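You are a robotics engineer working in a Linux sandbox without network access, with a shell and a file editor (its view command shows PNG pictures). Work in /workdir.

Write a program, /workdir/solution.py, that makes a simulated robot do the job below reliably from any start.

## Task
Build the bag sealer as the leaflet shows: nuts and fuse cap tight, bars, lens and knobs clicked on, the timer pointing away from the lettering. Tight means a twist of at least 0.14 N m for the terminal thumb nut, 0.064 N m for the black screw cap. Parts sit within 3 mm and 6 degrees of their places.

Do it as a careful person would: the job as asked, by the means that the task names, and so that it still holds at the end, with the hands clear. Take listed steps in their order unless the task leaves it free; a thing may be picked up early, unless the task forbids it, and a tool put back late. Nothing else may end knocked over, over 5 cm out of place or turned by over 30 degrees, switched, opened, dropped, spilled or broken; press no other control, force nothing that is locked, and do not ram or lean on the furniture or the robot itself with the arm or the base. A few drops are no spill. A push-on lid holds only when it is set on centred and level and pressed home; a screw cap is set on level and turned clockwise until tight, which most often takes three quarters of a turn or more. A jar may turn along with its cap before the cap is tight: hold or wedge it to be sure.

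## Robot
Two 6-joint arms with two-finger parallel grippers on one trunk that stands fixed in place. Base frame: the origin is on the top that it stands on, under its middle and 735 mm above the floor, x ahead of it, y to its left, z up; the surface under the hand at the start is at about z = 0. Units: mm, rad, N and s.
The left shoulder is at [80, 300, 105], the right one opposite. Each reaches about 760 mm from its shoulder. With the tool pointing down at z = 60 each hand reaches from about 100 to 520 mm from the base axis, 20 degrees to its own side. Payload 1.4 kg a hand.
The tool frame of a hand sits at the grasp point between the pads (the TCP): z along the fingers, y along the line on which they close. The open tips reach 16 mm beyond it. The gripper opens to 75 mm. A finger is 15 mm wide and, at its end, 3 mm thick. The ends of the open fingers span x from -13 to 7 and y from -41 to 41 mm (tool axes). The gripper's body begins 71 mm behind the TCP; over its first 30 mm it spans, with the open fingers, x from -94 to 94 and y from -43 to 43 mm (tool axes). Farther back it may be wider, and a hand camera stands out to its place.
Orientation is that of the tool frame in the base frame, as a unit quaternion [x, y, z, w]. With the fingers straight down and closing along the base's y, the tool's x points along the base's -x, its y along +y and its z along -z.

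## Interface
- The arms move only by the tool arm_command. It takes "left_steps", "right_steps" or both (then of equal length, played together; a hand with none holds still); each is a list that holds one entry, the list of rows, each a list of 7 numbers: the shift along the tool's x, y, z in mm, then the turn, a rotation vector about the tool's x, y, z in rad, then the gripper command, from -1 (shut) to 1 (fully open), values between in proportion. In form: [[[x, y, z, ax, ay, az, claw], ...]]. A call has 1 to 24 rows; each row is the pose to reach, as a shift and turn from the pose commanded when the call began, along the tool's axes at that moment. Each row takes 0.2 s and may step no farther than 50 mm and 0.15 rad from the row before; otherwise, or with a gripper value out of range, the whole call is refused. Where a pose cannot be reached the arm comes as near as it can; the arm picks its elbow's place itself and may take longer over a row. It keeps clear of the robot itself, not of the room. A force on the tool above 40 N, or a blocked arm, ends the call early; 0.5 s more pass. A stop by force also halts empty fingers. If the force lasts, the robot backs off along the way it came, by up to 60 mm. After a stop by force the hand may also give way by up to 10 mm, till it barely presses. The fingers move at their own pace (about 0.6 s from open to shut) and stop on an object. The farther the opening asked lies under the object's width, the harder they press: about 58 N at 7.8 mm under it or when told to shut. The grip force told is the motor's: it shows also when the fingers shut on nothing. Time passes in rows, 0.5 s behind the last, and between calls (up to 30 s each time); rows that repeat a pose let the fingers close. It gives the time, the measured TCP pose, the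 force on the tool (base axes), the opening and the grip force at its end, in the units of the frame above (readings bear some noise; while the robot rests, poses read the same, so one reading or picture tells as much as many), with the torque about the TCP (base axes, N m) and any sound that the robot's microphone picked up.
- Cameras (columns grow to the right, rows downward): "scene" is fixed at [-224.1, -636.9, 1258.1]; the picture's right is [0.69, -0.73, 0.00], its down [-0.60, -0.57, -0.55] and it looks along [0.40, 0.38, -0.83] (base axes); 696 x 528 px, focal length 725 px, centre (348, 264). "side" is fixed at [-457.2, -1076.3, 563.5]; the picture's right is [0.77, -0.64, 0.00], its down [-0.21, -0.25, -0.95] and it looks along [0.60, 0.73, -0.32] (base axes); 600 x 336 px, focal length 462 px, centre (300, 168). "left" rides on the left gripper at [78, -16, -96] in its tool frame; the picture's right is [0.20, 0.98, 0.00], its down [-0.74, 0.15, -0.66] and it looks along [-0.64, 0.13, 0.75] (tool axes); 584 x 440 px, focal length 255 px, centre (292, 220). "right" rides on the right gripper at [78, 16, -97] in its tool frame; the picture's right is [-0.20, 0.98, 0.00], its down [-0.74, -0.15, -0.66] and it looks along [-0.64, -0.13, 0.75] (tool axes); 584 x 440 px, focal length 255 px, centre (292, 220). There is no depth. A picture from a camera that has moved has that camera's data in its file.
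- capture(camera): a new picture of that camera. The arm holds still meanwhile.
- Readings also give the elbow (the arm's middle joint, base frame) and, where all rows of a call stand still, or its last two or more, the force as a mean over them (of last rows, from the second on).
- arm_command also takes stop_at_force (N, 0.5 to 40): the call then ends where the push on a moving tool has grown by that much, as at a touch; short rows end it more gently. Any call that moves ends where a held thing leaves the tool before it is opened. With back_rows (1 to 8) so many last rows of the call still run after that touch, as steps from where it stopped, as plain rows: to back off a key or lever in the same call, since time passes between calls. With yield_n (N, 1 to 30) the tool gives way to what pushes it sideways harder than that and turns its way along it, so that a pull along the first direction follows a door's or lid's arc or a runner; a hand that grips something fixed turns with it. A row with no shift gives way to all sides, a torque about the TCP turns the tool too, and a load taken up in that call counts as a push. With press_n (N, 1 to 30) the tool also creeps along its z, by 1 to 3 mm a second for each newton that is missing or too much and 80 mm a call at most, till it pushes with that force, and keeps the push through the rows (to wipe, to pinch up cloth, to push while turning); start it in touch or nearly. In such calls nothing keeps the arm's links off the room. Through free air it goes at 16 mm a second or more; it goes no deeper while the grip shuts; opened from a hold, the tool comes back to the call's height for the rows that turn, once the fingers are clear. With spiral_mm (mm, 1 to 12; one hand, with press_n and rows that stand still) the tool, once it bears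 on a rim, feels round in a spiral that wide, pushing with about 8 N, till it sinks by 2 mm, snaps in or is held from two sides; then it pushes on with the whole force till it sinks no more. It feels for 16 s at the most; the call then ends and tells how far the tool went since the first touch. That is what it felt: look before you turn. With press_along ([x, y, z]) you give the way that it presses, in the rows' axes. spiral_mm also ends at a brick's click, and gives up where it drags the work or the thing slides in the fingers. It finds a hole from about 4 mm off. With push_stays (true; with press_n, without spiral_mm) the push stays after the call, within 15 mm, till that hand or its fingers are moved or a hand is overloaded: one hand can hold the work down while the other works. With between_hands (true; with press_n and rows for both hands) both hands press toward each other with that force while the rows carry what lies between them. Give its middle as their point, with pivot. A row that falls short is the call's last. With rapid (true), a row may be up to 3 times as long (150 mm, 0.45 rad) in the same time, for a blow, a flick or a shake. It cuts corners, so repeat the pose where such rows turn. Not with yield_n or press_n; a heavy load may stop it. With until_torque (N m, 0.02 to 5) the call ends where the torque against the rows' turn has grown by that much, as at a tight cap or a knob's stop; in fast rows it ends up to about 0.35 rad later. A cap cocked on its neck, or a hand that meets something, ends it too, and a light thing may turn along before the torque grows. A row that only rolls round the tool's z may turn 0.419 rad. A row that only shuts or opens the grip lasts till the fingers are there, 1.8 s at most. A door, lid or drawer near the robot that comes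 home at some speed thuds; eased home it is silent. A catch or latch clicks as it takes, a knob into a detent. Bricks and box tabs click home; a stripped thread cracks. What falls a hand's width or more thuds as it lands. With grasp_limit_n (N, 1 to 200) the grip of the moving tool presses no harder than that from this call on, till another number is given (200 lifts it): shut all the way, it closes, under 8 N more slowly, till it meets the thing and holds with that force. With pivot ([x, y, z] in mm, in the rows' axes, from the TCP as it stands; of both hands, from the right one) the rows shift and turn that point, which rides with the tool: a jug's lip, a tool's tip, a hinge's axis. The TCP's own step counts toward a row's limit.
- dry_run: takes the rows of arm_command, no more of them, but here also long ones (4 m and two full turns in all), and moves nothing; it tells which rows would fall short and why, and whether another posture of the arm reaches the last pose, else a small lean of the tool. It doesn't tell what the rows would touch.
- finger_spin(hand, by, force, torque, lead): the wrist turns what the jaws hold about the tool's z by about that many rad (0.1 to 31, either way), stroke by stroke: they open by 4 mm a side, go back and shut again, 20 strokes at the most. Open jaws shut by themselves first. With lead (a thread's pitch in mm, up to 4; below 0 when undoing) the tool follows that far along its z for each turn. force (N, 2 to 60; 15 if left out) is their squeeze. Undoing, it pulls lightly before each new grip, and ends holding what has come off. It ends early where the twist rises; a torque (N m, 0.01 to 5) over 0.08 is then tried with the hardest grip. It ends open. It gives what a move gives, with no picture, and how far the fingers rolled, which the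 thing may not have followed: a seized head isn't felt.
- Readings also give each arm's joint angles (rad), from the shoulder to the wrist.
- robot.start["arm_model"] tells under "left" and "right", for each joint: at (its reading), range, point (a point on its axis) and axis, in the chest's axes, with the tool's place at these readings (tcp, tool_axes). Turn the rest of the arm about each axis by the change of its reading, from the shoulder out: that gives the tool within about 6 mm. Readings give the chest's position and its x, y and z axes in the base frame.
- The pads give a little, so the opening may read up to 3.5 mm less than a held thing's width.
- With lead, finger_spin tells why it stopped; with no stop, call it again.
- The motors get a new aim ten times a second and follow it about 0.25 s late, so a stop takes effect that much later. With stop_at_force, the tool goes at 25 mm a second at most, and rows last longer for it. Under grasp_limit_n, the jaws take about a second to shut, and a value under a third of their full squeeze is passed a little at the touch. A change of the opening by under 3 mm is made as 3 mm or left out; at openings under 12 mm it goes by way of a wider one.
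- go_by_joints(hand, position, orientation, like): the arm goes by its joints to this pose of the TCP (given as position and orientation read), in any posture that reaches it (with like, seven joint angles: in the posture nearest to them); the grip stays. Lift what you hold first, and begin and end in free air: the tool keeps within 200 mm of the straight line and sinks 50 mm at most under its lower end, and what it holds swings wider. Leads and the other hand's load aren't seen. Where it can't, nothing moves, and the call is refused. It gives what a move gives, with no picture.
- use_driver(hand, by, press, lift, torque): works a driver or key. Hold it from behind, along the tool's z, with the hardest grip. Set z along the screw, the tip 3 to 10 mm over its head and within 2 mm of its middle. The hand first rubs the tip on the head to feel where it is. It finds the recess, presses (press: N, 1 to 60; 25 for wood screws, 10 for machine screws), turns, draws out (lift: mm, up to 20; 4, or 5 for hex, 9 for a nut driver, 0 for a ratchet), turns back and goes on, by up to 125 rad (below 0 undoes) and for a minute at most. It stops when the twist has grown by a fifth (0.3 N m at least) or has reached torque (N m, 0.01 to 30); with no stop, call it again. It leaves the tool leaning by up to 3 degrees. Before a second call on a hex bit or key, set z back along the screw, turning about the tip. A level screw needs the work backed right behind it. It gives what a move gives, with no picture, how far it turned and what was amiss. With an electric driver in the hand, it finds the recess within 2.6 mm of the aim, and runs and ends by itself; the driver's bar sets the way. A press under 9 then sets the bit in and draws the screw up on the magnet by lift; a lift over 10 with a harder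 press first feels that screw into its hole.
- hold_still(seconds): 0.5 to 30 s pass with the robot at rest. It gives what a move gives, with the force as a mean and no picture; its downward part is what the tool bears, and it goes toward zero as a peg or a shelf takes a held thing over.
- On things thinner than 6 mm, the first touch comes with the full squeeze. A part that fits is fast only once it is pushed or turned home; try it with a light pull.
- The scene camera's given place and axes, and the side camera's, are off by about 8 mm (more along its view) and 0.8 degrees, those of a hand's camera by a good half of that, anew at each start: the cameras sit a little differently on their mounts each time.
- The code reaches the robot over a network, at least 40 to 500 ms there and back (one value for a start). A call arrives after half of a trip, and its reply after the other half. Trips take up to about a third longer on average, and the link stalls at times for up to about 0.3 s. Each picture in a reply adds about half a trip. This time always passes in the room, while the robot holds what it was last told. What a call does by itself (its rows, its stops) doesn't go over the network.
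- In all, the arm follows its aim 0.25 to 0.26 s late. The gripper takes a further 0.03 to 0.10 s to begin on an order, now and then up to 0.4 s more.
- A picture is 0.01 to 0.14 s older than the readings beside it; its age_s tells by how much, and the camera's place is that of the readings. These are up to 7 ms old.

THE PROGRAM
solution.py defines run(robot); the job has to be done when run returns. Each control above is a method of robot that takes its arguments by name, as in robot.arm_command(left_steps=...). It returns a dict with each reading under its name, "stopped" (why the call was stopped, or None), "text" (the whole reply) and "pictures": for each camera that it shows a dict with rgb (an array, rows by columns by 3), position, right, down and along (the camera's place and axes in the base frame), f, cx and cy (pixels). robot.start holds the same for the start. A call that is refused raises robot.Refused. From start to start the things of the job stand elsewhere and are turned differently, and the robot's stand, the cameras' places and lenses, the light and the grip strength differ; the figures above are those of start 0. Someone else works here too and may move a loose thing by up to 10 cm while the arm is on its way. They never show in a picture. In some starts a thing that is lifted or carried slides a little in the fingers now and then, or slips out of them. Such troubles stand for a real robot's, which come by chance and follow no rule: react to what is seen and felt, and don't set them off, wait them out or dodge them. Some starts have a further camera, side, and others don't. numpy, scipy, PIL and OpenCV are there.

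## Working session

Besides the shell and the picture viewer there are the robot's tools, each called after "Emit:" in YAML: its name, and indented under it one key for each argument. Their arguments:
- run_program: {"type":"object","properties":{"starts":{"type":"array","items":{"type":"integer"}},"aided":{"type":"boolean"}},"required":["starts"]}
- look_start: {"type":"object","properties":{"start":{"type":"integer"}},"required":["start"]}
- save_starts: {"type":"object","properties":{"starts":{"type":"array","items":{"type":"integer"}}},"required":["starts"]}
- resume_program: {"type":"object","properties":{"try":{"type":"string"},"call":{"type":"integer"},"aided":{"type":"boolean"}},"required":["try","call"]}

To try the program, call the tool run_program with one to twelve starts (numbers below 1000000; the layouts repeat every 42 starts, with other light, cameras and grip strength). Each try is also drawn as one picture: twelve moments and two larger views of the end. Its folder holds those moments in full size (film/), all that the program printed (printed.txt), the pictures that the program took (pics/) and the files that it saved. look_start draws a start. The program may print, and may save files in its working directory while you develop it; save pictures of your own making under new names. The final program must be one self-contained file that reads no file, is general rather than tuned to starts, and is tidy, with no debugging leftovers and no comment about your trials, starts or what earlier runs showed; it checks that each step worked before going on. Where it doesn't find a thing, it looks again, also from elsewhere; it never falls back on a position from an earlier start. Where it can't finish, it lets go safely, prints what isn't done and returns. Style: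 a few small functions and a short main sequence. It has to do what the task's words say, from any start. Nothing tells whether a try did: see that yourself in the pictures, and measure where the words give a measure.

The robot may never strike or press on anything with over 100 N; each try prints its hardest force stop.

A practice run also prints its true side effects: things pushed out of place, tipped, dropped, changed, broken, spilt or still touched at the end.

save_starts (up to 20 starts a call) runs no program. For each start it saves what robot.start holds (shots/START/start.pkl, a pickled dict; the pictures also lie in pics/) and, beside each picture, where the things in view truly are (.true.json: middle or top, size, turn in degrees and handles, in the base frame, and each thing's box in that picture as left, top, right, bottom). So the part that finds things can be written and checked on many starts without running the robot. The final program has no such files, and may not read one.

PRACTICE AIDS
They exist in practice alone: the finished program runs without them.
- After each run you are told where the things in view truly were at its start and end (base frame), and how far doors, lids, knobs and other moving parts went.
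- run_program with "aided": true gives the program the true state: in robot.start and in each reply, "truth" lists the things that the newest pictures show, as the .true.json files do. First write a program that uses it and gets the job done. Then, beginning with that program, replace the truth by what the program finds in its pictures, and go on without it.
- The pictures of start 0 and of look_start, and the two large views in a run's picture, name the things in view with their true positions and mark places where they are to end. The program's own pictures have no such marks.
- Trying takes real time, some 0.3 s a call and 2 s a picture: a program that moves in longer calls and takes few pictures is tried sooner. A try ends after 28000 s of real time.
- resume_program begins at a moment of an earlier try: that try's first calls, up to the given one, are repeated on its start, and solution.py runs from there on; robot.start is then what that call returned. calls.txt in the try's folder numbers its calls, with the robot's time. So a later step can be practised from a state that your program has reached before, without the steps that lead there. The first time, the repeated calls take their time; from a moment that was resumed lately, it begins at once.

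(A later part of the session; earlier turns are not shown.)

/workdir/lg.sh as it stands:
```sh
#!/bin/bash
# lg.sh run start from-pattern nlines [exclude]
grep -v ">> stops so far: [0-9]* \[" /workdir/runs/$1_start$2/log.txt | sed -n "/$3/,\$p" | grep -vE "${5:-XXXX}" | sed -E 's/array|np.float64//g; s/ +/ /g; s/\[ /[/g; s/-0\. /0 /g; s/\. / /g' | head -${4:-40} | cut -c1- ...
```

```bash
cd /workdir && ls runs/025_start4 | grep -v pkl; grep -n -m3 -B3 -A3 "left the tool" runs/025_start4/calls.txt | cut -c1-250 | head -30; for s in 0 10 9; do awk '/TROUBLE/&&/left the tool/{exit} {a[NR]=$0} END{for(i=NR-16;i<NR;i++) print a[i]}' runs/025_start$s/log.txt | grep -E "stroke|>>" | cut -c1-160; echo; done; grep -E "^stroke" runs/025_start{0,4,9,10}/log.txt | cut -d/ -f2- | uniq -c
```

```text
calls.txt
creep.txt
film
film.png
log.txt
pics
printed.txt
solution.py
stroke right 180.0 lean 15
  stroke 35 gap 22.0 34.1 torque [-0.1, 0.21, 0.12] F [-0.8, -5.2, 1.0] lag [  8.3  30.9 -17.2  11.5  23.7  50.5] t 2008.0
  stroke 35 gap 21.8 33.3 torque [0.01, 0.12, 0.09] F [-2.8, -5.7, 0.2] lag [ 7.2 24.3 -9.6  5.4 20.5 49. ] t 2024.3
  stroke 35 gap 21.8 33.9 torque [0.08, 0.07, 0.11] F [-2.1, -5.0, 0.8] lag [  6.9  27.6 -20.4  14.9  24.   44.7] t 2038.7
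  stroke 35 gap 22.0 34.7 torque [0.05, 0.06, 0.08] F [-2.0, -6.4, 0.3] lag [  7.8  23.2 -17.8   9.8  20.3  28.9] t 2053.3
      >> stopped in row 21 (right hand): the held thing left the tool; the commanded pose is now the measured one []

stroke left 180.0 lean 23
  stroke 35 gap 22.1 34.7 torque [0.02, -0.22, 0.04] F [-4.1, 4.7, -0.5] lag [ -7.1  19.8 -13.1   7.4 -39.7 -37.5] t 1637.2
  stroke 35 gap 21.8 34.4 torque [0.07, -0.22, 0.07] F [-4.2, 4.4, 1.0] lag [ -7.5  25.4 -13.7  10.4 -31.  -41.5] t 1654.8
  stroke 35 gap 21.8 32.4 torque [0.2, -0.13, 0.0] F [-4.4, 4.0, -0.7] lag [ -9.4  21.2 -15.1  11.5 -33.8 -39. ] t 1669.8
  stroke 35 gap 21.9 34.6 torque [-0.15, -0.17, 0.05] F [-4.1, 4.3, -0.9] lag [ -8.1  21.4 -13.4  12.4 -29.6 -43.9] t 1682.7
      >> stopped in row 23 (left hand): the held thing left the tool; the commanded pose is now the measured one []

  stroke 50 gap 19.8 51.2 torque [0.22, -0.2, 0.09] F [3.2, 3.4, 4.0] lag [ -4.5 -13.4  21.   -6.3  -4.8  54. ] t 730.4
  stroke 50 gap 19.8 50.9 torque [0.23, -0.09, 0.07] F [3.9, 2.6, 3.0] lag [ -7.7 -17.8  15.6  -3.6  -6.6  48.8] t 749.1
  stroke 50 gap 19.8 51.5 torque [0.33, -0.19, 0.09] F [3.6, 2.3, 2.3] lag [ -5.3 -19.5  20.9 -12.   -2.7  37.1] t 766.4
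  stroke 50 gap 19.8 51.0 torque [0.21, -0.12, 0.09] F [3.4, 3.1, 4.2] lag [ -7.9 -10.9  16.3  -5.6  -6.7  46.6] t 783.5
  stroke 50 gap 19.8 51.3 torque [0.25, -0.11, 0.09] F [3.9, 2.6, 3.0] lag [ -8.6 -16.8  18.6  -8.1  -6.6  43.8] t 800.6
  stroke 50 gap 19.4 50.4 torque [0.28, -0.13, 0.1] F [3.1, 2.1, 2.4] lag [ -6.2 -16.3  16.9  -5.2  -5.2  48.2] t 817.9
  stroke 50 gap 19.4 51.4 torque [0.02, 0.0, 0.53] F [4.7, 3.5, 2.6] lag [ -9.9 -18.9  20.1  -0.6  -7.6  88.6] t 835.0
      >> stopped in row 15 (right hand): the held thing left the tool; the commanded pose is now the measured one []

      1 025_start0/log.txt:stroke right 180.0 lean 7
      1 025_start0/log.txt:stroke right 180.0 lean 8
     10 025_start0/log.txt:stroke right 180.0 lean 15
      1 025_start4/log.txt:stroke right 180.0 lean 30
      1 025_start4/log.txt:stroke right 180.0 lean 7
     10 025_start4/log.txt:stroke left 180.0 lean 15
      1 025_start9/log.txt:stroke left 180.0 lean 8
      9 025_start9/log.txt:stroke right 180.0 lean 0
      2 025_start10/log.txt:stroke right 180.0 lean 7
      1 025_start10/log.txt:stroke left 180.0 lean 23
      1 025_start10/log.txt:stroke left 180.0 lean 22
      2 025_start10/log.txt:stroke left 180.0 lean 23
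      1 025_start10/log.txt:stroke left 180.0 lean 22
      1 025_start10/log.txt:stroke left 180.0 lean 23
      2 025_start10/log.txt:stroke left 180.0 lean 22
      1 025_start10/log.txt:stroke left 180.0 lean 23
```

```bash
cd /workdir && ./lg.sh 025 3 "== lever" 200 "locate|see h|settled|wiggled" | cut -c1-140 | head -75
```

```text
== lever t 2075.2 cpu 247
plan lever left take 1.2 on 1.0 direct 2.2 spots 0 contact [60 0 3.5] tilt 0.0 inset 7
 gap 25.5 width 25.4 57.5
 measure 0.64 [-1.3 -0.7 3.3 0 -1.8 1 ]
 measure 0.58 [-1.2 -0.7 3.5 0 -1.8 1.1]
 measure 0.55 [-1.1 -0.7 3.5 0.2 -1.8 1 ]
 miss [5.3 1.5 0.7 4.8 0.5 3.8] tilt 1.5 t 2101.3
 measure 0.56 [-1.3 -0.7 3.4 0 -1.8 1 ]
 miss [2 0.8 0.5 1.8 -0.2 1.4] tilt 0.5 t 2117.8
 measure 0.56 [-1.2 -0.7 3.5 0.2 -1.8 1 ]
 miss [0.8 0.9 0.7 0.7 0.7 1.1] tilt 0.3 t 2134.2
 measure 0.57 [-1.2 -0.7 3.5 0.2 -1.8 0.9]
 miss [1.7 -0.2 0.8 1.5 -0.1 1.6] tilt 0.8 t 2150.6
 measure 0.57 [-1.1 -0.7 3.6 0.3 -1.9 1 ]
 miss [0.6 0.2 1.2 0.6 0 1.2] tilt 0.8 t 2166.8
 lined [0.2 -0.3 28.2] tilt 1.8 yaw -0.2 F [0.6 -3.7 -3.3] gap 25.5
 entered [-0.9 0.1 24.5] tilt 0.9 yaw -0.0 F [0.9 -5.2 0.2] gap 25.5
 slid [-0.4 0.7 23.4] tilt 0.7 yaw 0.4 F [1.4 -0.7 2.3] gap 25.5
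 slid [-5.8 0.2 20.9] tilt 1.7 yaw 0.4 F [0.4 1.6 3.4] gap 25.5
 slid [-12.7 1.4 17.5] tilt 3.8 yaw 0.7 F [-1.8 -1.3 2.1] gap 25.5
 measure 0.32 [-0.6 -0.3 0.7 0.7 -3.4 1.5]
 SLID 0.36 [-3.6 -0.5 6.3 0.6 -7.6 0.5]
 looked [-15.1 1 20.8] tilt 9.4 yaw 1.3 F [-1.8 -1.3 2.1] gap 25.5
 TRUE lever (([-15.3, 8.1, 7.2]), 4, (2.0))
 measure 0.53 [0 0 0.1 0.1 -0.3 0.2]
 miss [5 -0.5 0.5 4.4 0.6 4.4] tilt 2.2 t 2199.3
 measure 0.53 [-0.1 0 0.1 -0.1 0.4 0 ]
 miss [0.9 0.7 2.9 1 0.8 2 ] tilt 0.6 t 2215.8
 measure 0.52 [0.1 0 0.1 -0.1 -0.2 0.1]
 miss [1.1 0 -1.3 0.9 0.7 0.3] tilt 0.8 t 2232.1
 measure 0.51 [-0.1 0 0.1 0.3 -0.2 0.2]
 miss [2.4 0.1 -0.9 2 0.1 1.1] tilt 1.0 t 2248.4
 measure 0.53 [0 0 0.1 -0.2 0.3 0 ]
 miss [1.2 0.2 0.3 1.1 0.3 0.9] tilt 0.3 t 2264.6
 lined [-0.7 -0.5 29.4] tilt 1.0 yaw -0.3 F [-0.2 -1 -0.8] gap 25.5
 entered [-2.8 -0.1 24.9] tilt 0.6 yaw 0.0 F [0.9 -4.4 1.8] gap 25.5
 slid [-1.6 -0.1 25.1] tilt 0.6 yaw 0.5 F [0.8 -0.9 4.2] gap 25.5
 slid [-6.7 -0.2 22.2] tilt 2.2 yaw 0.4 F [-0.5 1.2 3.4] gap 25.5
 slid [-6.8 -0.2 21.9] tilt 2.1 yaw 0.3 F [-1 1.7 4.3] gap 25.5
 slid [-14.8 0.8 17.9] tilt 4.6 yaw 0.7 F [-1.5 0.6 3.6] gap 25.5
 measure 0.52 [-0.3 -0.1 0.1 0.3 -2.7 0.1]
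 looked [-15.5 1.6 21 ] tilt 7.7 yaw 0.7 F [-1.5 0.6 3.6] gap 25.5
 TRUE lever (([-16.3, 8 , 11.2]), 6, (1.0))
 measure 0.51 [-0.5 -0.1 0 0.3 -2.5 0.1]
 miss [5.3 0 2.5 4.9 0.8 5.2] tilt 2.0 t 2300.4
 measure 0.49 [-0.5 -0.1 -0.1 0.2 -1.8 -0.1]
 miss [-0.5 0.6 2 -0.1 0.6 0 ] tilt 1.0 t 2316.8
 measure 0.52 [-0.5 -0.1 -0.1 0.3 -2.4 0.1]
 miss [1.8 -0.2 -1.3 1.4 0 1.5] tilt 1.4 t 2333.1
 measure 0.52 [-0.6 -0.1 -0.1 0.1 -2.1 -0.1]
 miss [1.5 0.2 -0.2 1.3 0.2 1.5] tilt 0.9 t 2349.3
 measure 0.53 [-0.5 -0.1 0 0.3 -2.3 0 ]
 miss [1.5 0 -0.2 1.2 0.2 1.7] tilt 1.3 t 2365.6
 lined [-0.7 -0.4 28.9] tilt 1.3 yaw -0.3 F [0.6 -1.6 -2 ] gap 25.5
 entered [-1.5 -0.3 25.9] tilt 0.5 yaw -0.1 F [2.3 -4.5 1.5] gap 25.5
 slid [-0.6 0.3 24 ] tilt 0.4 yaw 0.2 F [-0.5 2.8 4.7] gap 25.5
 slid [-0.3 0 22.2] tilt 0.2 yaw 0.3 F [0.3 1 3 ] gap 25.5
 slid [-4.1 0.3 20.1] tilt 1.7 yaw -0.2 F [0 1.2 3.9] gap 25.5
 slid [-4.4 0.3 18.4] tilt 1.4 yaw -0.1 F [-0.5 2 4.1] gap 25.5
 slid [-4.7 0.1 15.9] tilt 1.5 yaw 0.3 F [0.6 -1.2 2.6] gap 25.5
 slid [-3.7 0.2 15.5] tilt 1.5 yaw -0.1 F [0.3 0.8 4.4] gap 25.5
 measure 0.28 [0.2 0 0.5 0.4 -1.2 -1.7]
 looked [-2.7 -1.5 14 ] tilt 0.4 yaw 1.9 F [0.3 0.8 4.4] gap 25.5
 TRUE lever (([-4.3, 7.9, 9.2]), 3, (1.0))
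 measure 0.42 [0.5 0.1 0.1 0.3 -0.9 -2 ]
 miss [0 0 2.1 0 -1.4 2 ] tilt 1.8 t 2403.9
 measure 0.38 [0.5 0.1 0.1 0.2 -1 -2 ]
 miss [1.5 0.4 0.6 1.4 0.2 1.6] tilt 0.6 t 2420.1
 measure 0.37 [0.4 0.1 0 0.4 -1.3 -1.9]
 SLID 0.39 [-1.2 -0.2 -0.1 0 -12.5 -0.2]
 miss [7.6 -4.8 -22.4 6.3 -1.3 2 ] tilt 11.7 t 2436.4
 measure 0.37 [-0.1 0 0.1 -0.1 -0.4 0.1]
 miss [0.8 -1.5 1.3 0.7 -0.9 1.8] tilt 0.3 t 2452.8
 measure 0.35 [-0.2 -0.1 0.1 0 0 0 ]
 miss [3.7 1.1 0.1 3.4 0.2 1.8] tilt 0.8 t 2469.5
```

```bash
cd /workdir && wc -l src/*.py && cat mk.sh
```

```text
   152 src/a_geom.py
    62 src/b_kin.py
   205 src/c_see.py
    93 src/d_models.py
    42 src/e1.py
    10 src/e2.py
    27 src/e3.py
    36 src/e4.py
    23 src/e5.py
    29 src/e6.py
    15 src/e7.py
    18 src/e8.py
    15 src/e_cal.py
   198 src/f_arm.py
   223 src/g_plan.py
   150 src/h_cell.py
   231 src/i_find.py
   251 src/j_move.py
    95 src/k_main.py
    25 src/x_arm0.py
    56 src/x_core.py
    53 src/x_dev.py
    20 src/x_filter.py
    20 src/x_log.py
    51 src/x_truth.py
    94 src/x_vis0.py
  2194 total
#!/bin/bash
cd /workdir/src; f=""; for n in a_geom b_kin c_see d_models e_cal f_arm g_plan h_cell i_find j_move k_main x_log x_truth "$@"; do [ -f $n.py ] && f="$f $n.py"; done; cat $f > ../solution.py; python3 -m py_compile ../solution.py
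```

```bash
cd /workdir && cat src/a_geom.py src/b_kin.py src/c_see.py
```

```text
"""Builds the bag sealer with two soft arms, guided by the hand cameras."""
import contextlib
import copy
import functools
import itertools
from dataclasses import dataclass

import cv2
import numpy as np
from scipy.linalg import block_diag
from scipy.spatial import ConvexHull, KDTree
from scipy.spatial.transform import Rotation

# ---------------------------------------------------------------- poses (4 x 4, mm)

X, Y, Z = np.eye(3)
rad = np.radians
norm = np.linalg.norm
inv = np.linalg.inv


def unit(v):
    return v / np.maximum(norm(v, axis=-1, keepdims=True), 1e-9)


def pose(shift=(0, 0, 0), turn=(0, 0, 0)):
    """A pose from a shift and a rotation vector, or many from many."""
    shift, turn = np.broadcast_arrays(shift, np.asarray(turn, float))
    T = np.zeros(shift.shape[:-1] + (4, 4))
    T[..., :3, :3] = Rotation.from_rotvec(turn.reshape(-1, 3).copy()).as_matrix().reshape(turn.shape + (3,))
    T[..., :3, 3], T[..., 3, 3] = shift, 1
    return T


def at(x=0.0, y=0.0, z=0.0):
    return pose(np.stack(np.broadcast_arrays(x, y, z), -1))


def turn(axis, degrees):
    return pose(turn=np.multiply.outer(rad(degrees), axis))


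def place(T, points):
    """Points moved by a pose, or by each of many poses."""
    shift = T[:3, 3] if T.ndim == 2 else T[..., None, :3, 3]
    return np.asarray(points, float) @ T[..., :3, :3].swapaxes(-1, -2) + shift


def twist(T):
    """Shift and rotation vector of a pose: the reverse of pose()."""
    return np.r_[T[:3, 3], Rotation.from_matrix(T[:3, :3]).as_rotvec()]


def moved(T, step):
    return T @ pose(step[..., :3], step[..., 3:])


def adjoint(T):
    """Takes a twist from the frame T to the frame that T is given in."""
    R = T[..., :3, :3]
    return np.block([[R, np.cross(T[..., :3, 3:], R, axis=-2)], [np.zeros_like(R), R]])


def doubt(mm, degrees, frame=np.eye(4)):
    """Covariance of a pose that may be shifted along and turned about the axes of a frame."""
    root = adjoint(frame) * np.r_[np.ones(3) * mm, np.ones(3) * rad(degrees)]
    return root @ root.T


def angle(u, v):
    return np.degrees(np.arccos(np.clip(unit(u) @ unit(v), -1, 1)))


# ---------------------------------------------------------------- shapes made of convex solids

class Solid:
    """The convex hull of some points, in one of the colours."""

    def __init__(self, points, colour):
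        self.points, self.colour = np.asarray(points, float), colour
        hull = ConvexHull(self.points)
        face, corner = np.nonzero(hull.neighbors > np.arange(len(hull.neighbors))[:, None])
        normals = np.stack([hull.equations[face, :3], hull.equations[hull.neighbors[face, corner], :3]], 1)
        ends = np.stack([hull.simplices[face, (corner + k) % 3] for k in (1, 2)], 1)
        bent = (normals[:, 0] * normals[:, 1]).sum(1) < 0.99999
        self.ends, self.normals = ends[bent], normals[bent]
        self.planes = np.unique(hull.equations.round(5), axis=0)
        a, b = self.points[self.ends.T]
        offsets = self.points - a[:, None]
        in_face = abs(self.normals @ offsets.swapaxes(1, 2)) < 0.01
        self.broad = (in_face & (norm(np.cross(offsets, unit(b - a)[:, None]), axis=2) > 9)[:, None]).any(2)


def box(xs, ys, zs, colour, fillet=0.0, frame=np.eye(4)):
    corners = np.array(list(itertools.product(xs, ys, zs)), float)
    if fillet:
        out = np.sign(corners - corners.mean(0))
        ball = unit(np.array([d for d in itertools.product((0, 1), repeat=3) if any(d)], float))
        corners = (corners[:, None] + fillet * out[:, None] * (ball - 1)).reshape(-1, 3)
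    return Solid(place(frame, corners), colour)


def lathe(profile, colour, frame=np.eye(4), sides=20):
    """A solid of revolution about the frame's z, from (radius, z) pairs."""
    a = np.arange(sides) * 2 * np.pi / sides
    grow = 1 + (np.pi / sides) ** 2 / 3
    rings = [np.c_[grow * r * np.cos(a), grow * r * np.sin(a), np.full(sides, z)] for r, z in profile]
    return Solid(place(frame, np.vstack(rings)), colour)


def rod(radius, z0, z1, colour, frame=np.eye(4)):
    return lathe([(radius, z0), (radius, z1)], colour, frame, 12 if radius < 4 else 20)


class Shape:
    """A rigid thing made of solids, in its own frame."""

    def __init__(self, solids):
        self.solids = solids
        self.points = np.vstack([s.points for s in solids])
        first = np.cumsum([0] + [len(s.points) for s in solids])
        self.ends = np.vstack([s.ends + k for s, k in zip(solids, first)])
        self.normals = np.vstack([s.normals for s in solids])
        self.broad = np.vstack([s.broad for s in solids])
        self.owner = np.concatenate([np.full(len(s.ends), k) for k, s in enumerate(solids)])
        self.colours = np.array([s.colour for s in solids])
        self.crease = (self.normals[:, 0] * self.normals[:, 1]).sum(1) < 0.6
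        self.lo = np.array([s.points.min(0) for s in solids])
        self.hi = np.array([s.points.max(0) for s in solids])

    def cast(self, eye, targets):
        """Where the rays from eye first hit (1 is at the target), and which solid."""
        rays = targets - eye
        first, hit = np.full(len(rays), np.inf), np.full(len(rays), -1)
        slope = 1 / np.where(np.abs(rays) < 1e-9, 1e-9, rays)
        a, b = (self.lo - eye)[:, None] * slope, (self.hi - eye)[:, None] * slope
        near = np.minimum(a, b).max(2) <= np.maximum(a, b).min(2)
        for k in np.flatnonzero(near.any(1)):
            planes, i = self.solids[k].planes, np.flatnonzero(near[k])
            rate = rays[i] @ planes[:, :3].T
            t = -(planes[:, :3] @ eye + planes[:, 3]) / np.where(np.abs(rate) < 1e-9, 1e-9, rate)
            enter = np.where(rate < -1e-9, t, -np.inf).max(1)
            good = (enter <= np.where(rate >= -1e-9, t, np.inf).min(1)) & (enter > 0) & (enter < first[i])
            first[i[good]], hit[i[good]] = enter[good], k
        return first, hit

    def sample(self, spacing):
        """Points along the edges."""
        a, b = self.points[self.ends.T]
        counts = np.ceil(norm(b - a, axis=1) / spacing).astype(int) + 1
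        points = np.vstack([np.linspace(p, q, n) for p, q, n in zip(a, b, counts)])
        return points[np.unique(np.round(points * 2 / spacing), axis=0, return_index=True)[1]]


# ---------------------------------------------------------------- kinematics

JOINTS = [0, 1, 3, 4, 5, 6]
DOWN = turn(Y, 180)


class Chain:
    """One arm: a swivel, three parallel joints and a wrist of two crossing axes."""

    def __init__(self, model, chest):
        self.zero = np.array(model["at"])[JOINTS]
        self.limits = np.array(model["range"])[JOINTS]
        self.axes = unit(np.array(model["axis"])[JOINTS])
        self.points = np.array(model["point"])[JOINTS] + chest
        self.tool = pose(np.add(model["tcp"], chest), Rotation.from_matrix(np.transpose(model["tool_axes"])).as_rotvec())
        square = np.r_[0, self.zero[1:4], np.pi / 2, 0]
        self.tool, self.axes, self.points = self.links(square)
        self.zero = square
        along = np.linalg.lstsq(np.c_[self.axes[4], -self.axes[5]], self.points[5] - self.points[4], rcond=None)[0]
        self.wrist = self.points[4] + along[0] * self.axes[4]

    def links(self, q):
        """The tool's pose, and each joint's axis and a point on it."""
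        T, axes, points = np.broadcast_to(np.eye(4), q.shape[:-1] + (4, 4)), [], []
        for axis, point, change in zip(self.axes, self.points, (q - self.zero).T):
            axes.append(T[..., :3, :3] @ axis)
            points.append(T[..., :3, :3] @ point + T[..., :3, 3])
            T = T @ pose(point, np.multiply.outer(change, axis)) @ pose(-point)
        return T @ self.tool, np.stack(axes, -2), np.stack(points, -2)

    def jacobian(self, q):
        """Twist of the tool, in its own axes, for each joint."""
        T, axes, points = self.links(q)
        R = T[..., :3, :3]
        return np.concatenate([np.cross(axes, T[..., None, :3, 3] - points) @ R, axes @ R], -1).swapaxes(-1, -2)

    def forward(self, q):
        return self.links(q)[0]

    def solve(self, poses):
        """Joint angles for many poses, and how far each is inside the joints' ranges."""
        M = np.reshape(poses, (-1, 4, 4)) @ inv(self.tool)
        wrist = M[:, :3, :3] @ self.wrist + M[:, :3, 3]
        out = wrist - self.points[0]
        swivel = np.arctan2(out[:, 1], out[:, 0])
        R = (pose(turn=np.outer(-swivel, Z)) @ M)[:, :3, :3]
        basis = Rotation.from_matrix(np.c_[self.axes[4], self.axes[1], np.cross(self.axes[4], self.axes[1])])
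        pitch, lean, roll = (basis.inv() * Rotation.from_matrix(R) * basis).as_euler("YXZ").T
        flat = lambda v: v[..., 0] - 1j * v[..., 2]
        shoulder, elbow, hand = flat(self.points[1:4] - self.points[0])
        reach = np.hypot(out[:, 0], out[:, 1]) - 1j * out[:, 2] - shoulder
        reach -= (flat(self.wrist - self.points[0]) - hand) * np.exp(1j * pitch)
        upper, fore = elbow - shoulder, hand - elbow
        cosine = (abs(reach) ** 2 - abs(upper) ** 2 - abs(fore) ** 2) / (2 * abs(upper * fore))
        bend = np.arccos(np.clip(cosine, -1, 1)) - np.angle(fore / upper)
        lift = np.angle(reach / (upper + fore * np.exp(1j * bend)))
        roll *= np.sign(basis.apply(Z) @ self.axes[5])
        q = self.zero + np.c_[swivel * self.axes[0, 2], lift, bend, pitch - lift - bend, lean, roll]
        room = np.minimum(q - self.limits[:, 0], self.limits[:, 1] - q).min(1)
        return q, np.minimum(room, 3 * (1 - abs(cosine)))


# ---------------------------------------------------------------- colours

TABLE = np.array([130.0, 106.0, 80.0])
# darkest tone, lightest tone and tolerance, under a light that shows the table top as TABLE
TONES = np.array([
    [50, 40, 28, 200, 168, 130, 7],
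    [22, 40, 42, 100, 172, 184, 9],
    [8, 8, 8, 80, 78, 76, 7],
    [25, 24, 22, 255, 252, 248, 16],
    [26, 17, 3, 245, 190, 65, 13],
    [65, 61, 55, 265, 255, 238, 8],
    [22, 28, 38, 100, 122, 150, 7],
    [65, 66, 65, 215, 220, 220, 7],
    [27, 18, 8, 210, 150, 88, 7],
    [60, 33, 15, 255, 172, 102, 12],
    [28, 13, 1, 240, 138, 28, 12],
    [22, 3, 2, 215, 62, 52, 12],
    [55, 50, 42, 245, 230, 204, 7]], np.float32)
WOOD, TEAL, BLACK, STEEL, BRASS, WHITE, BLUE, GREY, TAN, COPPER, ORANGE, RED, CREAM = range(len(TONES))


def mismatch(rgb, colour):
    """How far pixels are from a colour, in units of its tolerance."""
    tone = TONES[colour]
    span, rest = tone[..., 3:6] - tone[..., :3], rgb - tone[..., :3]
    share = np.clip((rest * span).sum(-1) / (span * span).sum(-1), 0, 1)
    return norm(rest - share[..., None] * span, axis=-1) / tone[..., 6] * 160 / (rgb.max(-1) + 40)


def likeness(rgb, colour):
    return 1 / (1 + (mismatch(rgb, colour) / 1.6) ** 4)


def table_tone(rgb):
    """The colour of the wood in a picture, if it shows enough of it."""
    pixels = rgb[::4, ::4].reshape(-1, 3).astype(float)
    red, green, blue = np.log(pixels + 12).T
    wood = (abs(red - green - 0.24) < 0.14) & (abs(blue - green + 0.32) < 0.18)
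    return [np.median(pixels[wood], 0)] if wood.mean() > 0.1 else []


# ---------------------------------------------------------------- fitting shapes to pictures

class View:
    """A picture, the pose of its camera, and the things that stand before the lens."""

    def __init__(self, picture, gain, T, near=()):
        self.rgb = cv2.GaussianBlur(picture["rgb"].astype(np.float32), (0, 0), 0.6) * gain.astype(np.float32)
        self.f, self.centre = picture["f"], np.array([picture["cx"], picture["cy"]]) - 0.5
        self.size = np.array(self.rgb.shape[1::-1]) * [1, 0.76]
        self.T, self.near = T, list(near)

    def pixels(self, points):
        """The pixels of points in the base frame, and whether the picture takes them in."""
        C = place(inv(self.T), points)
        uv = self.f * C[..., :2] / np.maximum(C[..., 2:], 5.0) + self.centre
        return uv, (C[..., 2] > 20) & (uv > 3).all(-1) & (uv < self.size - 4).all(-1)

    def colours(self, uv):
        uv = uv.astype(np.float32)
        return cv2.remap(self.rgb, uv[..., 0], uv[..., 1], cv2.INTER_LINEAR, borderMode=cv2.BORDER_REPLICATE)

    def cast(self, things, points):
        """What the camera sees toward each point: how many mm beyond it, and in which colour."""
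        eye = self.T[:3, 3]
        first, colour = np.full(len(points), np.inf), np.full(len(points), WOOD)
        for shape, T in things + [(shape, self.T @ U) for shape, U in self.near]:
            share, solid = shape.cast(place(inv(T), eye), place(inv(T), points))
            colour = np.where(share < first, shape.colours[solid], colour)
            first = np.minimum(first, share)
        return (first - 1) * norm(points - eye, axis=1), colour


def outline(view, shape, T, count):
    """Points on the edges that face the camera, but for those of broad faces seen at a graze, which act as mirrors."""
    eye = inv(T)[:3] @ view.T[:, 3]
    a, b = shape.points[shape.ends.T]
    facing = ((eye - a)[:, None] * shape.normals).sum(2) > 0
    edge = np.flatnonzero((facing[:, 0] != facing[:, 1]) | (facing.all(1) & shape.crease))
    a, b = a[edge], b[edge]
    sight = (a + b) / 2 - eye
    length = view.f * norm(np.cross(b - a, sight), axis=1) / (sight * sight).sum(1)
    total = np.cumsum(length)
    spacing = max(1.5, total[-1] / count)
    marks = np.arange(spacing / 2, total[-1], spacing)
    k = np.searchsorted(total, marks)
    edge, points = edge[k], a[k] + (b - a)[k] * ((total[k] - marks) / length[k])[:, None]
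    slant = (unit(eye - points)[:, None] * shape.normals[edge]).sum(2)
    shown = view.pixels(place(T, points))[1] & ~(shape.broad[edge] & (slant > 0) & (slant < 0.2)).any(1)
    return edge[shown], place(T, points[shown])


class Edges:
    """The visible edge points of a shape, and where across each the picture shows an edge of that kind."""

    def __init__(self, view, shape, T, others, reach, count):
        edge, points = outline(view, shape, T, count)
        sight = points - view.T[:3, 3]
        along = np.diff(shape.points[shape.ends[edge]], axis=1)[:, 0] @ T[:3, :3].T
        out = unit(np.cross(along, sight))
        out *= np.where((out * (shape.normals[edge].sum(1) @ T[:3, :3].T)).sum(1) < 0, -1, 1)[:, None]
        pixel = sight @ view.T[:3, 2:3] / view.f
        things = [(shape, T), *others]
        clear = view.cast(things, points)[0] > -0.7
        beyond, behind = view.cast(things, points + 1.5 * pixel * out)
        keep = clear & (beyond > -8)
        self.edge, self.points, pixel, out = edge[keep], points[keep], pixel[keep], out[keep]
        self.offset = self.weight = np.zeros((0, 1))
        across = out @ view.T[:3, :2]
        self.slope = out / pixel / norm(across, axis=1, keepdims=True)
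        if len(out):
            self.search(view, unit(across), shape.colours[shape.owner[self.edge]], behind[keep], reach)

    def search(self, view, across, inside, outside, reach):
        steps = np.arange(-reach - 2, reach + 2.1, 0.5)
        line = view.pixels(self.points)[0][:, None] + steps[:, None] * across[:, None]
        aside = (across[:, ::-1] * [1, -1])[:, None]
        rgb = sum(view.colours(line + k * aside) for k in (-0.8, 0, 0.8)) / 3
        change = norm(rgb[:, 2:] - rgb[:, :-2], axis=2)[:, 2:-2]
        before, here, after = change[:, :-2], change[:, 1:-1], change[:, 2:]
        offset = steps[4:-4] + 0.25 * (before - after) / np.minimum(before - 2 * here + after, -1e-6)
        strength = np.clip(here / (rgb[:, 4:-4].mean(2) + 25) / 0.12, 0, 1) ** 1.5 * ((here >= before) & (here > after))
        mirror = (inside == STEEL) & (outside != STEEL)
        wrong = mismatch(rgb, np.where(mirror, outside, inside)[:, None])
        inner, outer = wrong[:, :-8], wrong[:, 8:]
        inner, outer = np.where(mirror[:, None], (outer, inner), (inner, outer))
        border = np.clip(1.6 * (outer - inner) / (outer + 1), 0, 1)
        crease = 0.5 / (1 + (np.maximum(inner, outer) / 2.5) ** 4)
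        weight = strength * np.where((inside == outside)[:, None], crease, np.maximum(border, 0.2 * crease))
        best = np.argsort(-weight + 1e-3 * abs(steps[4:-4]), axis=1)[:, :8]
        self.offset, self.weight = np.take_along_axis(offset, best, 1), np.take_along_axis(weight, best, 1)

    def pull(self, shift, blur):
        """Where each point should lie, given its present shift in pixels, and how sure that is."""
        weight = self.weight * np.exp(-0.5 * (np.clip((self.offset - shift[:, None]) / blur, -9, 9)) ** 2)
        total = weight.sum(1)
        return (weight * self.offset).sum(1) / (total + 1e-12), total / (total + 0.2)


@dataclass
class Sight:
    """A shape in a picture. H tells how the numbers sought move it; it may also be off by slack."""
    view: View
    shape: Shape
    T: np.ndarray
    others: list
    H: np.ndarray
    slack: np.ndarray


@dataclass
class Fit:
    """The step found and the share of edge points that bear it out: for all sights together, and for each."""
    step: np.ndarray
    support: float
    steps: np.ndarray = None
    supports: list = None
    T: np.ndarray = None


def align(sights, cov, count=500, blur=20.0, mean=None):
    """The step of the numbers sought that lays the shapes' edges on those of the pictures, from coarse to fine."""
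    mean = np.zeros(len(cov)) if mean is None else mean
    steps, eye = np.zeros((len(sights), 6)), np.eye(6)
    blur = np.clip(max(image_doubt(s.shape, s.T, s.H @ cov @ s.H.T + s.slack, s.view) for s in sights), 1.0, blur)
    while True:
        poses = [moved(s.T, step) for s, step in zip(sights, steps)]
        edges = [Edges(s.view, s.shape, T, s.others, int(2.5 * blur) + 1, count) for s, T in zip(sights, poses)]
        slopes = [np.c_[e.slope @ s.T[:3, :3], np.cross(e.points - T[:3, 3], e.slope) @ s.T[:3, :3]]
                  for s, e, T in zip(sights, edges, poses)]
        start, last = steps.copy(), blur < 1.5
        for blur in np.geomspace(blur, max(0.8, blur / 2.5), 7):
            terms, sure = [], []
            for s, e, J, step, base in zip(sights, edges, slopes, steps, start):
                target, weight = e.pull(J @ (step - base), blur)
                sure.append(weight)
                weighted = J.T * weight / max(1.0, blur) ** 2
                terms.append(np.linalg.solve(eye + weighted @ J @ s.slack, weighted @ np.c_[J, target + J @ base]))
            common = np.linalg.solve(np.eye(len(cov)) + cov @ sum(s.H.T @ t[:, :6] @ s.H for s, t in zip(sights, terms)),
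                                     mean + cov @ sum(s.H.T @ t[:, 6] for s, t in zip(sights, terms)))
            steps = np.array([s.H @ common + s.slack @ (t[:, 6] - t[:, :6] @ s.H @ common) for s, t in zip(sights, terms)])
        if last:
            support = lambda weights: weights.sum() / (len(weights) + 5)
            return Fit(common, support(np.concatenate(sure)), steps, [support(weights) for weights in sure])


def fit(shape, T, cov, views, others=(), slack=(0, 0), count=500):
    """The pose near T at which the pictures show a shape; each camera may be off by slack (mm, degrees)."""
    found = align([Sight(view, shape, T, others, np.eye(6), doubt(*slack, inv(T) @ view.T)) for view in views], cov, count)
    found.T = moved(T, found.step)
    return found


def image_doubt(shape, T, cov, view):
    """By about how many pixels a pose's doubt moves the shape in a picture."""
    points = shape.points[view.pixels(place(T, shape.points))[1]][::7]
    if not len(points):
        return 0.0
    values, vectors = np.linalg.eigh(cov)
    roots = (vectors * np.sqrt(np.abs(values))).T
    here = view.pixels(place(T, points))[0]
    shifts = np.array([view.pixels(place(moved(T, root), points))[0] - here for root in roots])
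    return np.sqrt(np.median((shifts ** 2).sum((0, 2))) / 2)
```

```bash
cd /workdir && cat src/d_models.py src/e_cal.py
```

```text
# ---------------------------------------------------------------- the gripper and the things of the job

def fingers(gap, grow=0.0):
    """Two wedges, from sections: z, back x, offset of the pad, thickness."""
    sections = [(15.8 + grow, -4.5, 0, 2.6), (10.5, -9.7, 0, 3.9), (-8.5, -25.4, 0.65, 5.9), (-53, -68, 4.9, 20.1), (-61.5, -76, 5.15, 20.2)]
    shape = Shape([Solid([(x, side * (gap / 2 + y), z) for z, back, pad, thick in sections[k:k + 2]
                          for x, y in ((6 + grow, pad - grow), (6 + grow, pad + thick + grow),
                                       (back - grow, 0.77 * pad - grow), (back - grow, pad + 0.7 * thick + grow))], BLACK)
                   for side in (-1, 1) for k in range(4)])
    z = shape.points[shape.ends, 2]
    shape.crease &= (abs(z[:, 0] - z[:, 1]) > 1) | (z.max(1) < -61)
    return shape


DECK = 62.0
SEAL, HINGE = at(68, 12, DECK), at(-150, 12, DECK + 30)
SPRING_PEG, HOLDER, LAMP, DIAL = at(-48, 12, DECK), at(-40, -37, DECK), at(12, -40, DECK), at(-98, -33, DECK)
SOCKET = at(-65, -80)


def body_shape():
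    """The sealer's body: x runs from the hinge to the seal, and the lettering faces -y."""
    solids = [box((-175, 175), (-54.85, 54.85), (3.1, DECK), TEAL, 4.1),
              lathe([(4.7, 0), (4.7, 14.2), (3.6, 17.7)], STEEL, SPRING_PEG),
              rod(10.9, 0, 5.2, BLACK, HOLDER), rod(7, 5.2, 19.2, BLACK, HOLDER),
              lathe([(4.4, 0), (4.4, 6), (3, 8.8)], CREAM, LAMP),
              rod(6, 0, 1.8, STEEL, DIAL), lathe([(2.85, 1.8), (2.85, 10.2), (2, 12.6)], STEEL, DIAL, 12)]
    for k in range(8):
        half = 1.0 if k else 1.6
        solids.append(box((16.1, 20.8), (-half, half), (0, 0.3), WHITE, frame=DIAL @ turn(Z, 90 - k * 270 / 7)))
    cheek = [(13.7 * np.cos(a), 13.7 * np.sin(a)) for a in np.linspace(0, np.pi, 11)] + [(-13.7, -30), (13.7, -30)]
    saddle = [(0, -30), (0, -17.1), (9.8, -7.1), (16.9, -7.1), (16.9, -30)]
    for half in (np.eye(4), turn(Z, 180)):
        seal, hinge = SEAL @ half, HINGE @ half
        solids += [box((-50, 50), (16.1, 26.5), (0, 1.4), STEEL, frame=seal),
                   box((65.55, 68.45), (-10.3, 10.3), (0, 6.4), STEEL, frame=seal),
                   rod(6.9, 0, 15.7, BRASS, seal @ at(82)), rod(2.3, 15.7, 32.2, BRASS, seal @ at(82)),
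                   Solid(place(hinge, [(x, y, z) for x, z in cheek for y in (13.75, 19.55)]), TEAL),
                   Solid(place(hinge, [(x, y, z) for x, z in saddle for y in (-13.6, 13.6)]), TEAL)]
        for side in (-1, 1):
            solids += [box((55.8, 65.55), (7.75 * side, 10.3 * side), (0, 6.4), STEEL, frame=seal),
                       lathe([(2.05, 1.4), (2.05, 9.3), (1.2, 11.2)], STEEL, seal @ at(36 * side, 18.8), 12)]
    return Shape(solids)


def tray_outline(colour):
    """Only the outline of a tray, since its rim shows several lines close together."""
    shape = Shape([box((-105, 105), (-120, 120), (0, 10.3), colour, 1.2)])
    shape.crease[:] = False
    return shape


def tray_shape(colour):
    solids = [box((-104, 104), (-119, 119), (1, 6), colour)]
    for k in (-1, 1):
        solids += [box((-105, 105), (116 * k, 120 * k), (0, 10.3), colour), box((101 * k, 105 * k), (-120, 120), (0, 10.3), colour)]
    if colour == BLUE:
        solids += [box((x - 3, x + 3), (17, 47), (6, 15), BLUE) for x in (-50, 50)]
        solids += [rod(radius, 6, top, BLUE, at(x, -75)) for x, radius, top in ((-60, 1.7, 11), (0, 1.7, 11), (60, 4, 18))]
    else:
        solids += [box((50, 70), (y - 2, y + 2), (6, 15), GREY) for y in (-9, 16)] + [rod(8, 6, 14, GREY, SOCKET)]
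    return Shape(solids)


def hole(radius, z, colour, frame=np.eye(4)):
    """The mouth of a hole, as a flat spot on a face."""
    return lathe([(radius, z - 0.15), (radius, z + 0.15)], colour, frame, 14)


LEAFLET = Shape([box((0, 1.5), (-212, 212), (1, 300), WHITE, frame=turn(Y, 27.5))])
REST = Shape([box((15, 215), (-25, 25), (-26, -7), TAN)])
SIDES, ACROSS = (-1, 1), turn(X, 90)
SHAPES = {name: Shape(solids) for name, solids in {
    "insulator": [box((-64.9, 64.9), (-6.9, 6.9), (0.2, 15.9), WHITE)],
    "strip": [box((-75, 75), (-3.05, 3.05), (0.5, 1.1), STEEL), *(rod(7.7, 0.2, 3.6, COPPER, at(82 * k)) for k in SIDES),
              *(hole(3.65, 3.6, STEEL, at(82 * k)) for k in SIDES)],
    "nut": [rod(6, 0, 4.5, BRASS), rod(10.35, 4.5, 14, BRASS), hole(3.5, 14, BRASS)],
    "cover": [box((-54.1, 54.1), (-9.55, 9.55), (0.7, 19.6), TAN),
              *(box((-54.1, 54.1), (9.55 * k, 15.2 * k), (0.3, 0.9), TAN) for k in SIDES)],
    "bar": [box((-50, 50), (-7.8, 7.8), (0, 8), STEEL), box((-12.7, 12.7), (-4.7, 4.7), (6.5, 30), BLACK, 1.5),
            *(hole(3, 8, STEEL, at(36 * k)) for k in SIDES)],
    "spring": [rod(8.4, 0.5, 40.5, STEEL)],
    "fuse": [rod(2.9, 0, 6, STEEL), rod(2.85, 6, 26, CREAM), rod(2.9, 26, 32, STEEL)],
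    "timer": [lathe([(13.85, 0), (13.85, 16.4), (12.45, 18)], CREAM), hole(4, 0, CREAM)],
    "lens": [lathe([(7.75, 0), (7.75, 10), (7.3, 12.5), (5.4, 15), (2, 16.4)], ORANGE), hole(5, 0, ORANGE)],
    "cap": [lathe([(11.55, 0.1), (11.55, 26.2), (10.75, 29.8)], BLACK)],
    "lever": [box((5, 289.8), (-12.7, 12.7), (-5.9, 10.5), TEAL, 1.2), rod(12.1, -12.6, 12.6, TEAL, ACROSS),
              box((-39, -9), (-12.65, 12.65), (-2.2, 16.5), STEEL, 1.2),
              lathe([(4.8, 10.5), (4.8, 19.6), (4, 22.5)], STEEL, at(262), 12)],
    "pin": [rod(8.7, 0, 17.9, RED), lathe([(2.7, 0), (2.7, -43.5), (1.4, -45.9)], STEEL, sides=12)],
    "knob": [rod(9, 0, 17, BLACK), lathe([(14, 17), (19.45, 21.3), (19.45, 29.8), (17.05, 34)], BLACK)]}.items()}


# ---------------------------------------------------------------- calibration of the arms on the things that stand still

FLAW_MEAN = np.r_[np.zeros(6), 0.006, 0.005, 0.014, 0, 0, -1, 0, -0.013, 0, np.zeros(6)]
FLAW_SIZE = np.r_[0.02, 0.01, 0.01, 0.035, 0.03, 0.04, [0.008] * 3, 5, 2.5, 1.2, 0.006, 0.006, 0.004, [0.7] * 3, [0.004] * 3]
PLAY = np.array([3.4, 1.2, 1.0, 1.2, 1.5, 2.3]) / 1000


def flaw_slopes(chain, q):
    """How joint offsets, sag and a displaced base or hand put the tool off its reading."""
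    T, axes, points = chain.links(q)
    J = chain.jacobian(q)
    lever = (np.cross(Z, T[..., None, :3, 3] - points) * axes).sum(-1)[..., None, :] / 300
    return np.concatenate([J, (J * lever)[..., 1:4], adjoint(inv(T) @ at(*chain.points[0, :2])), 0 * J + np.eye(6)], -1)
```

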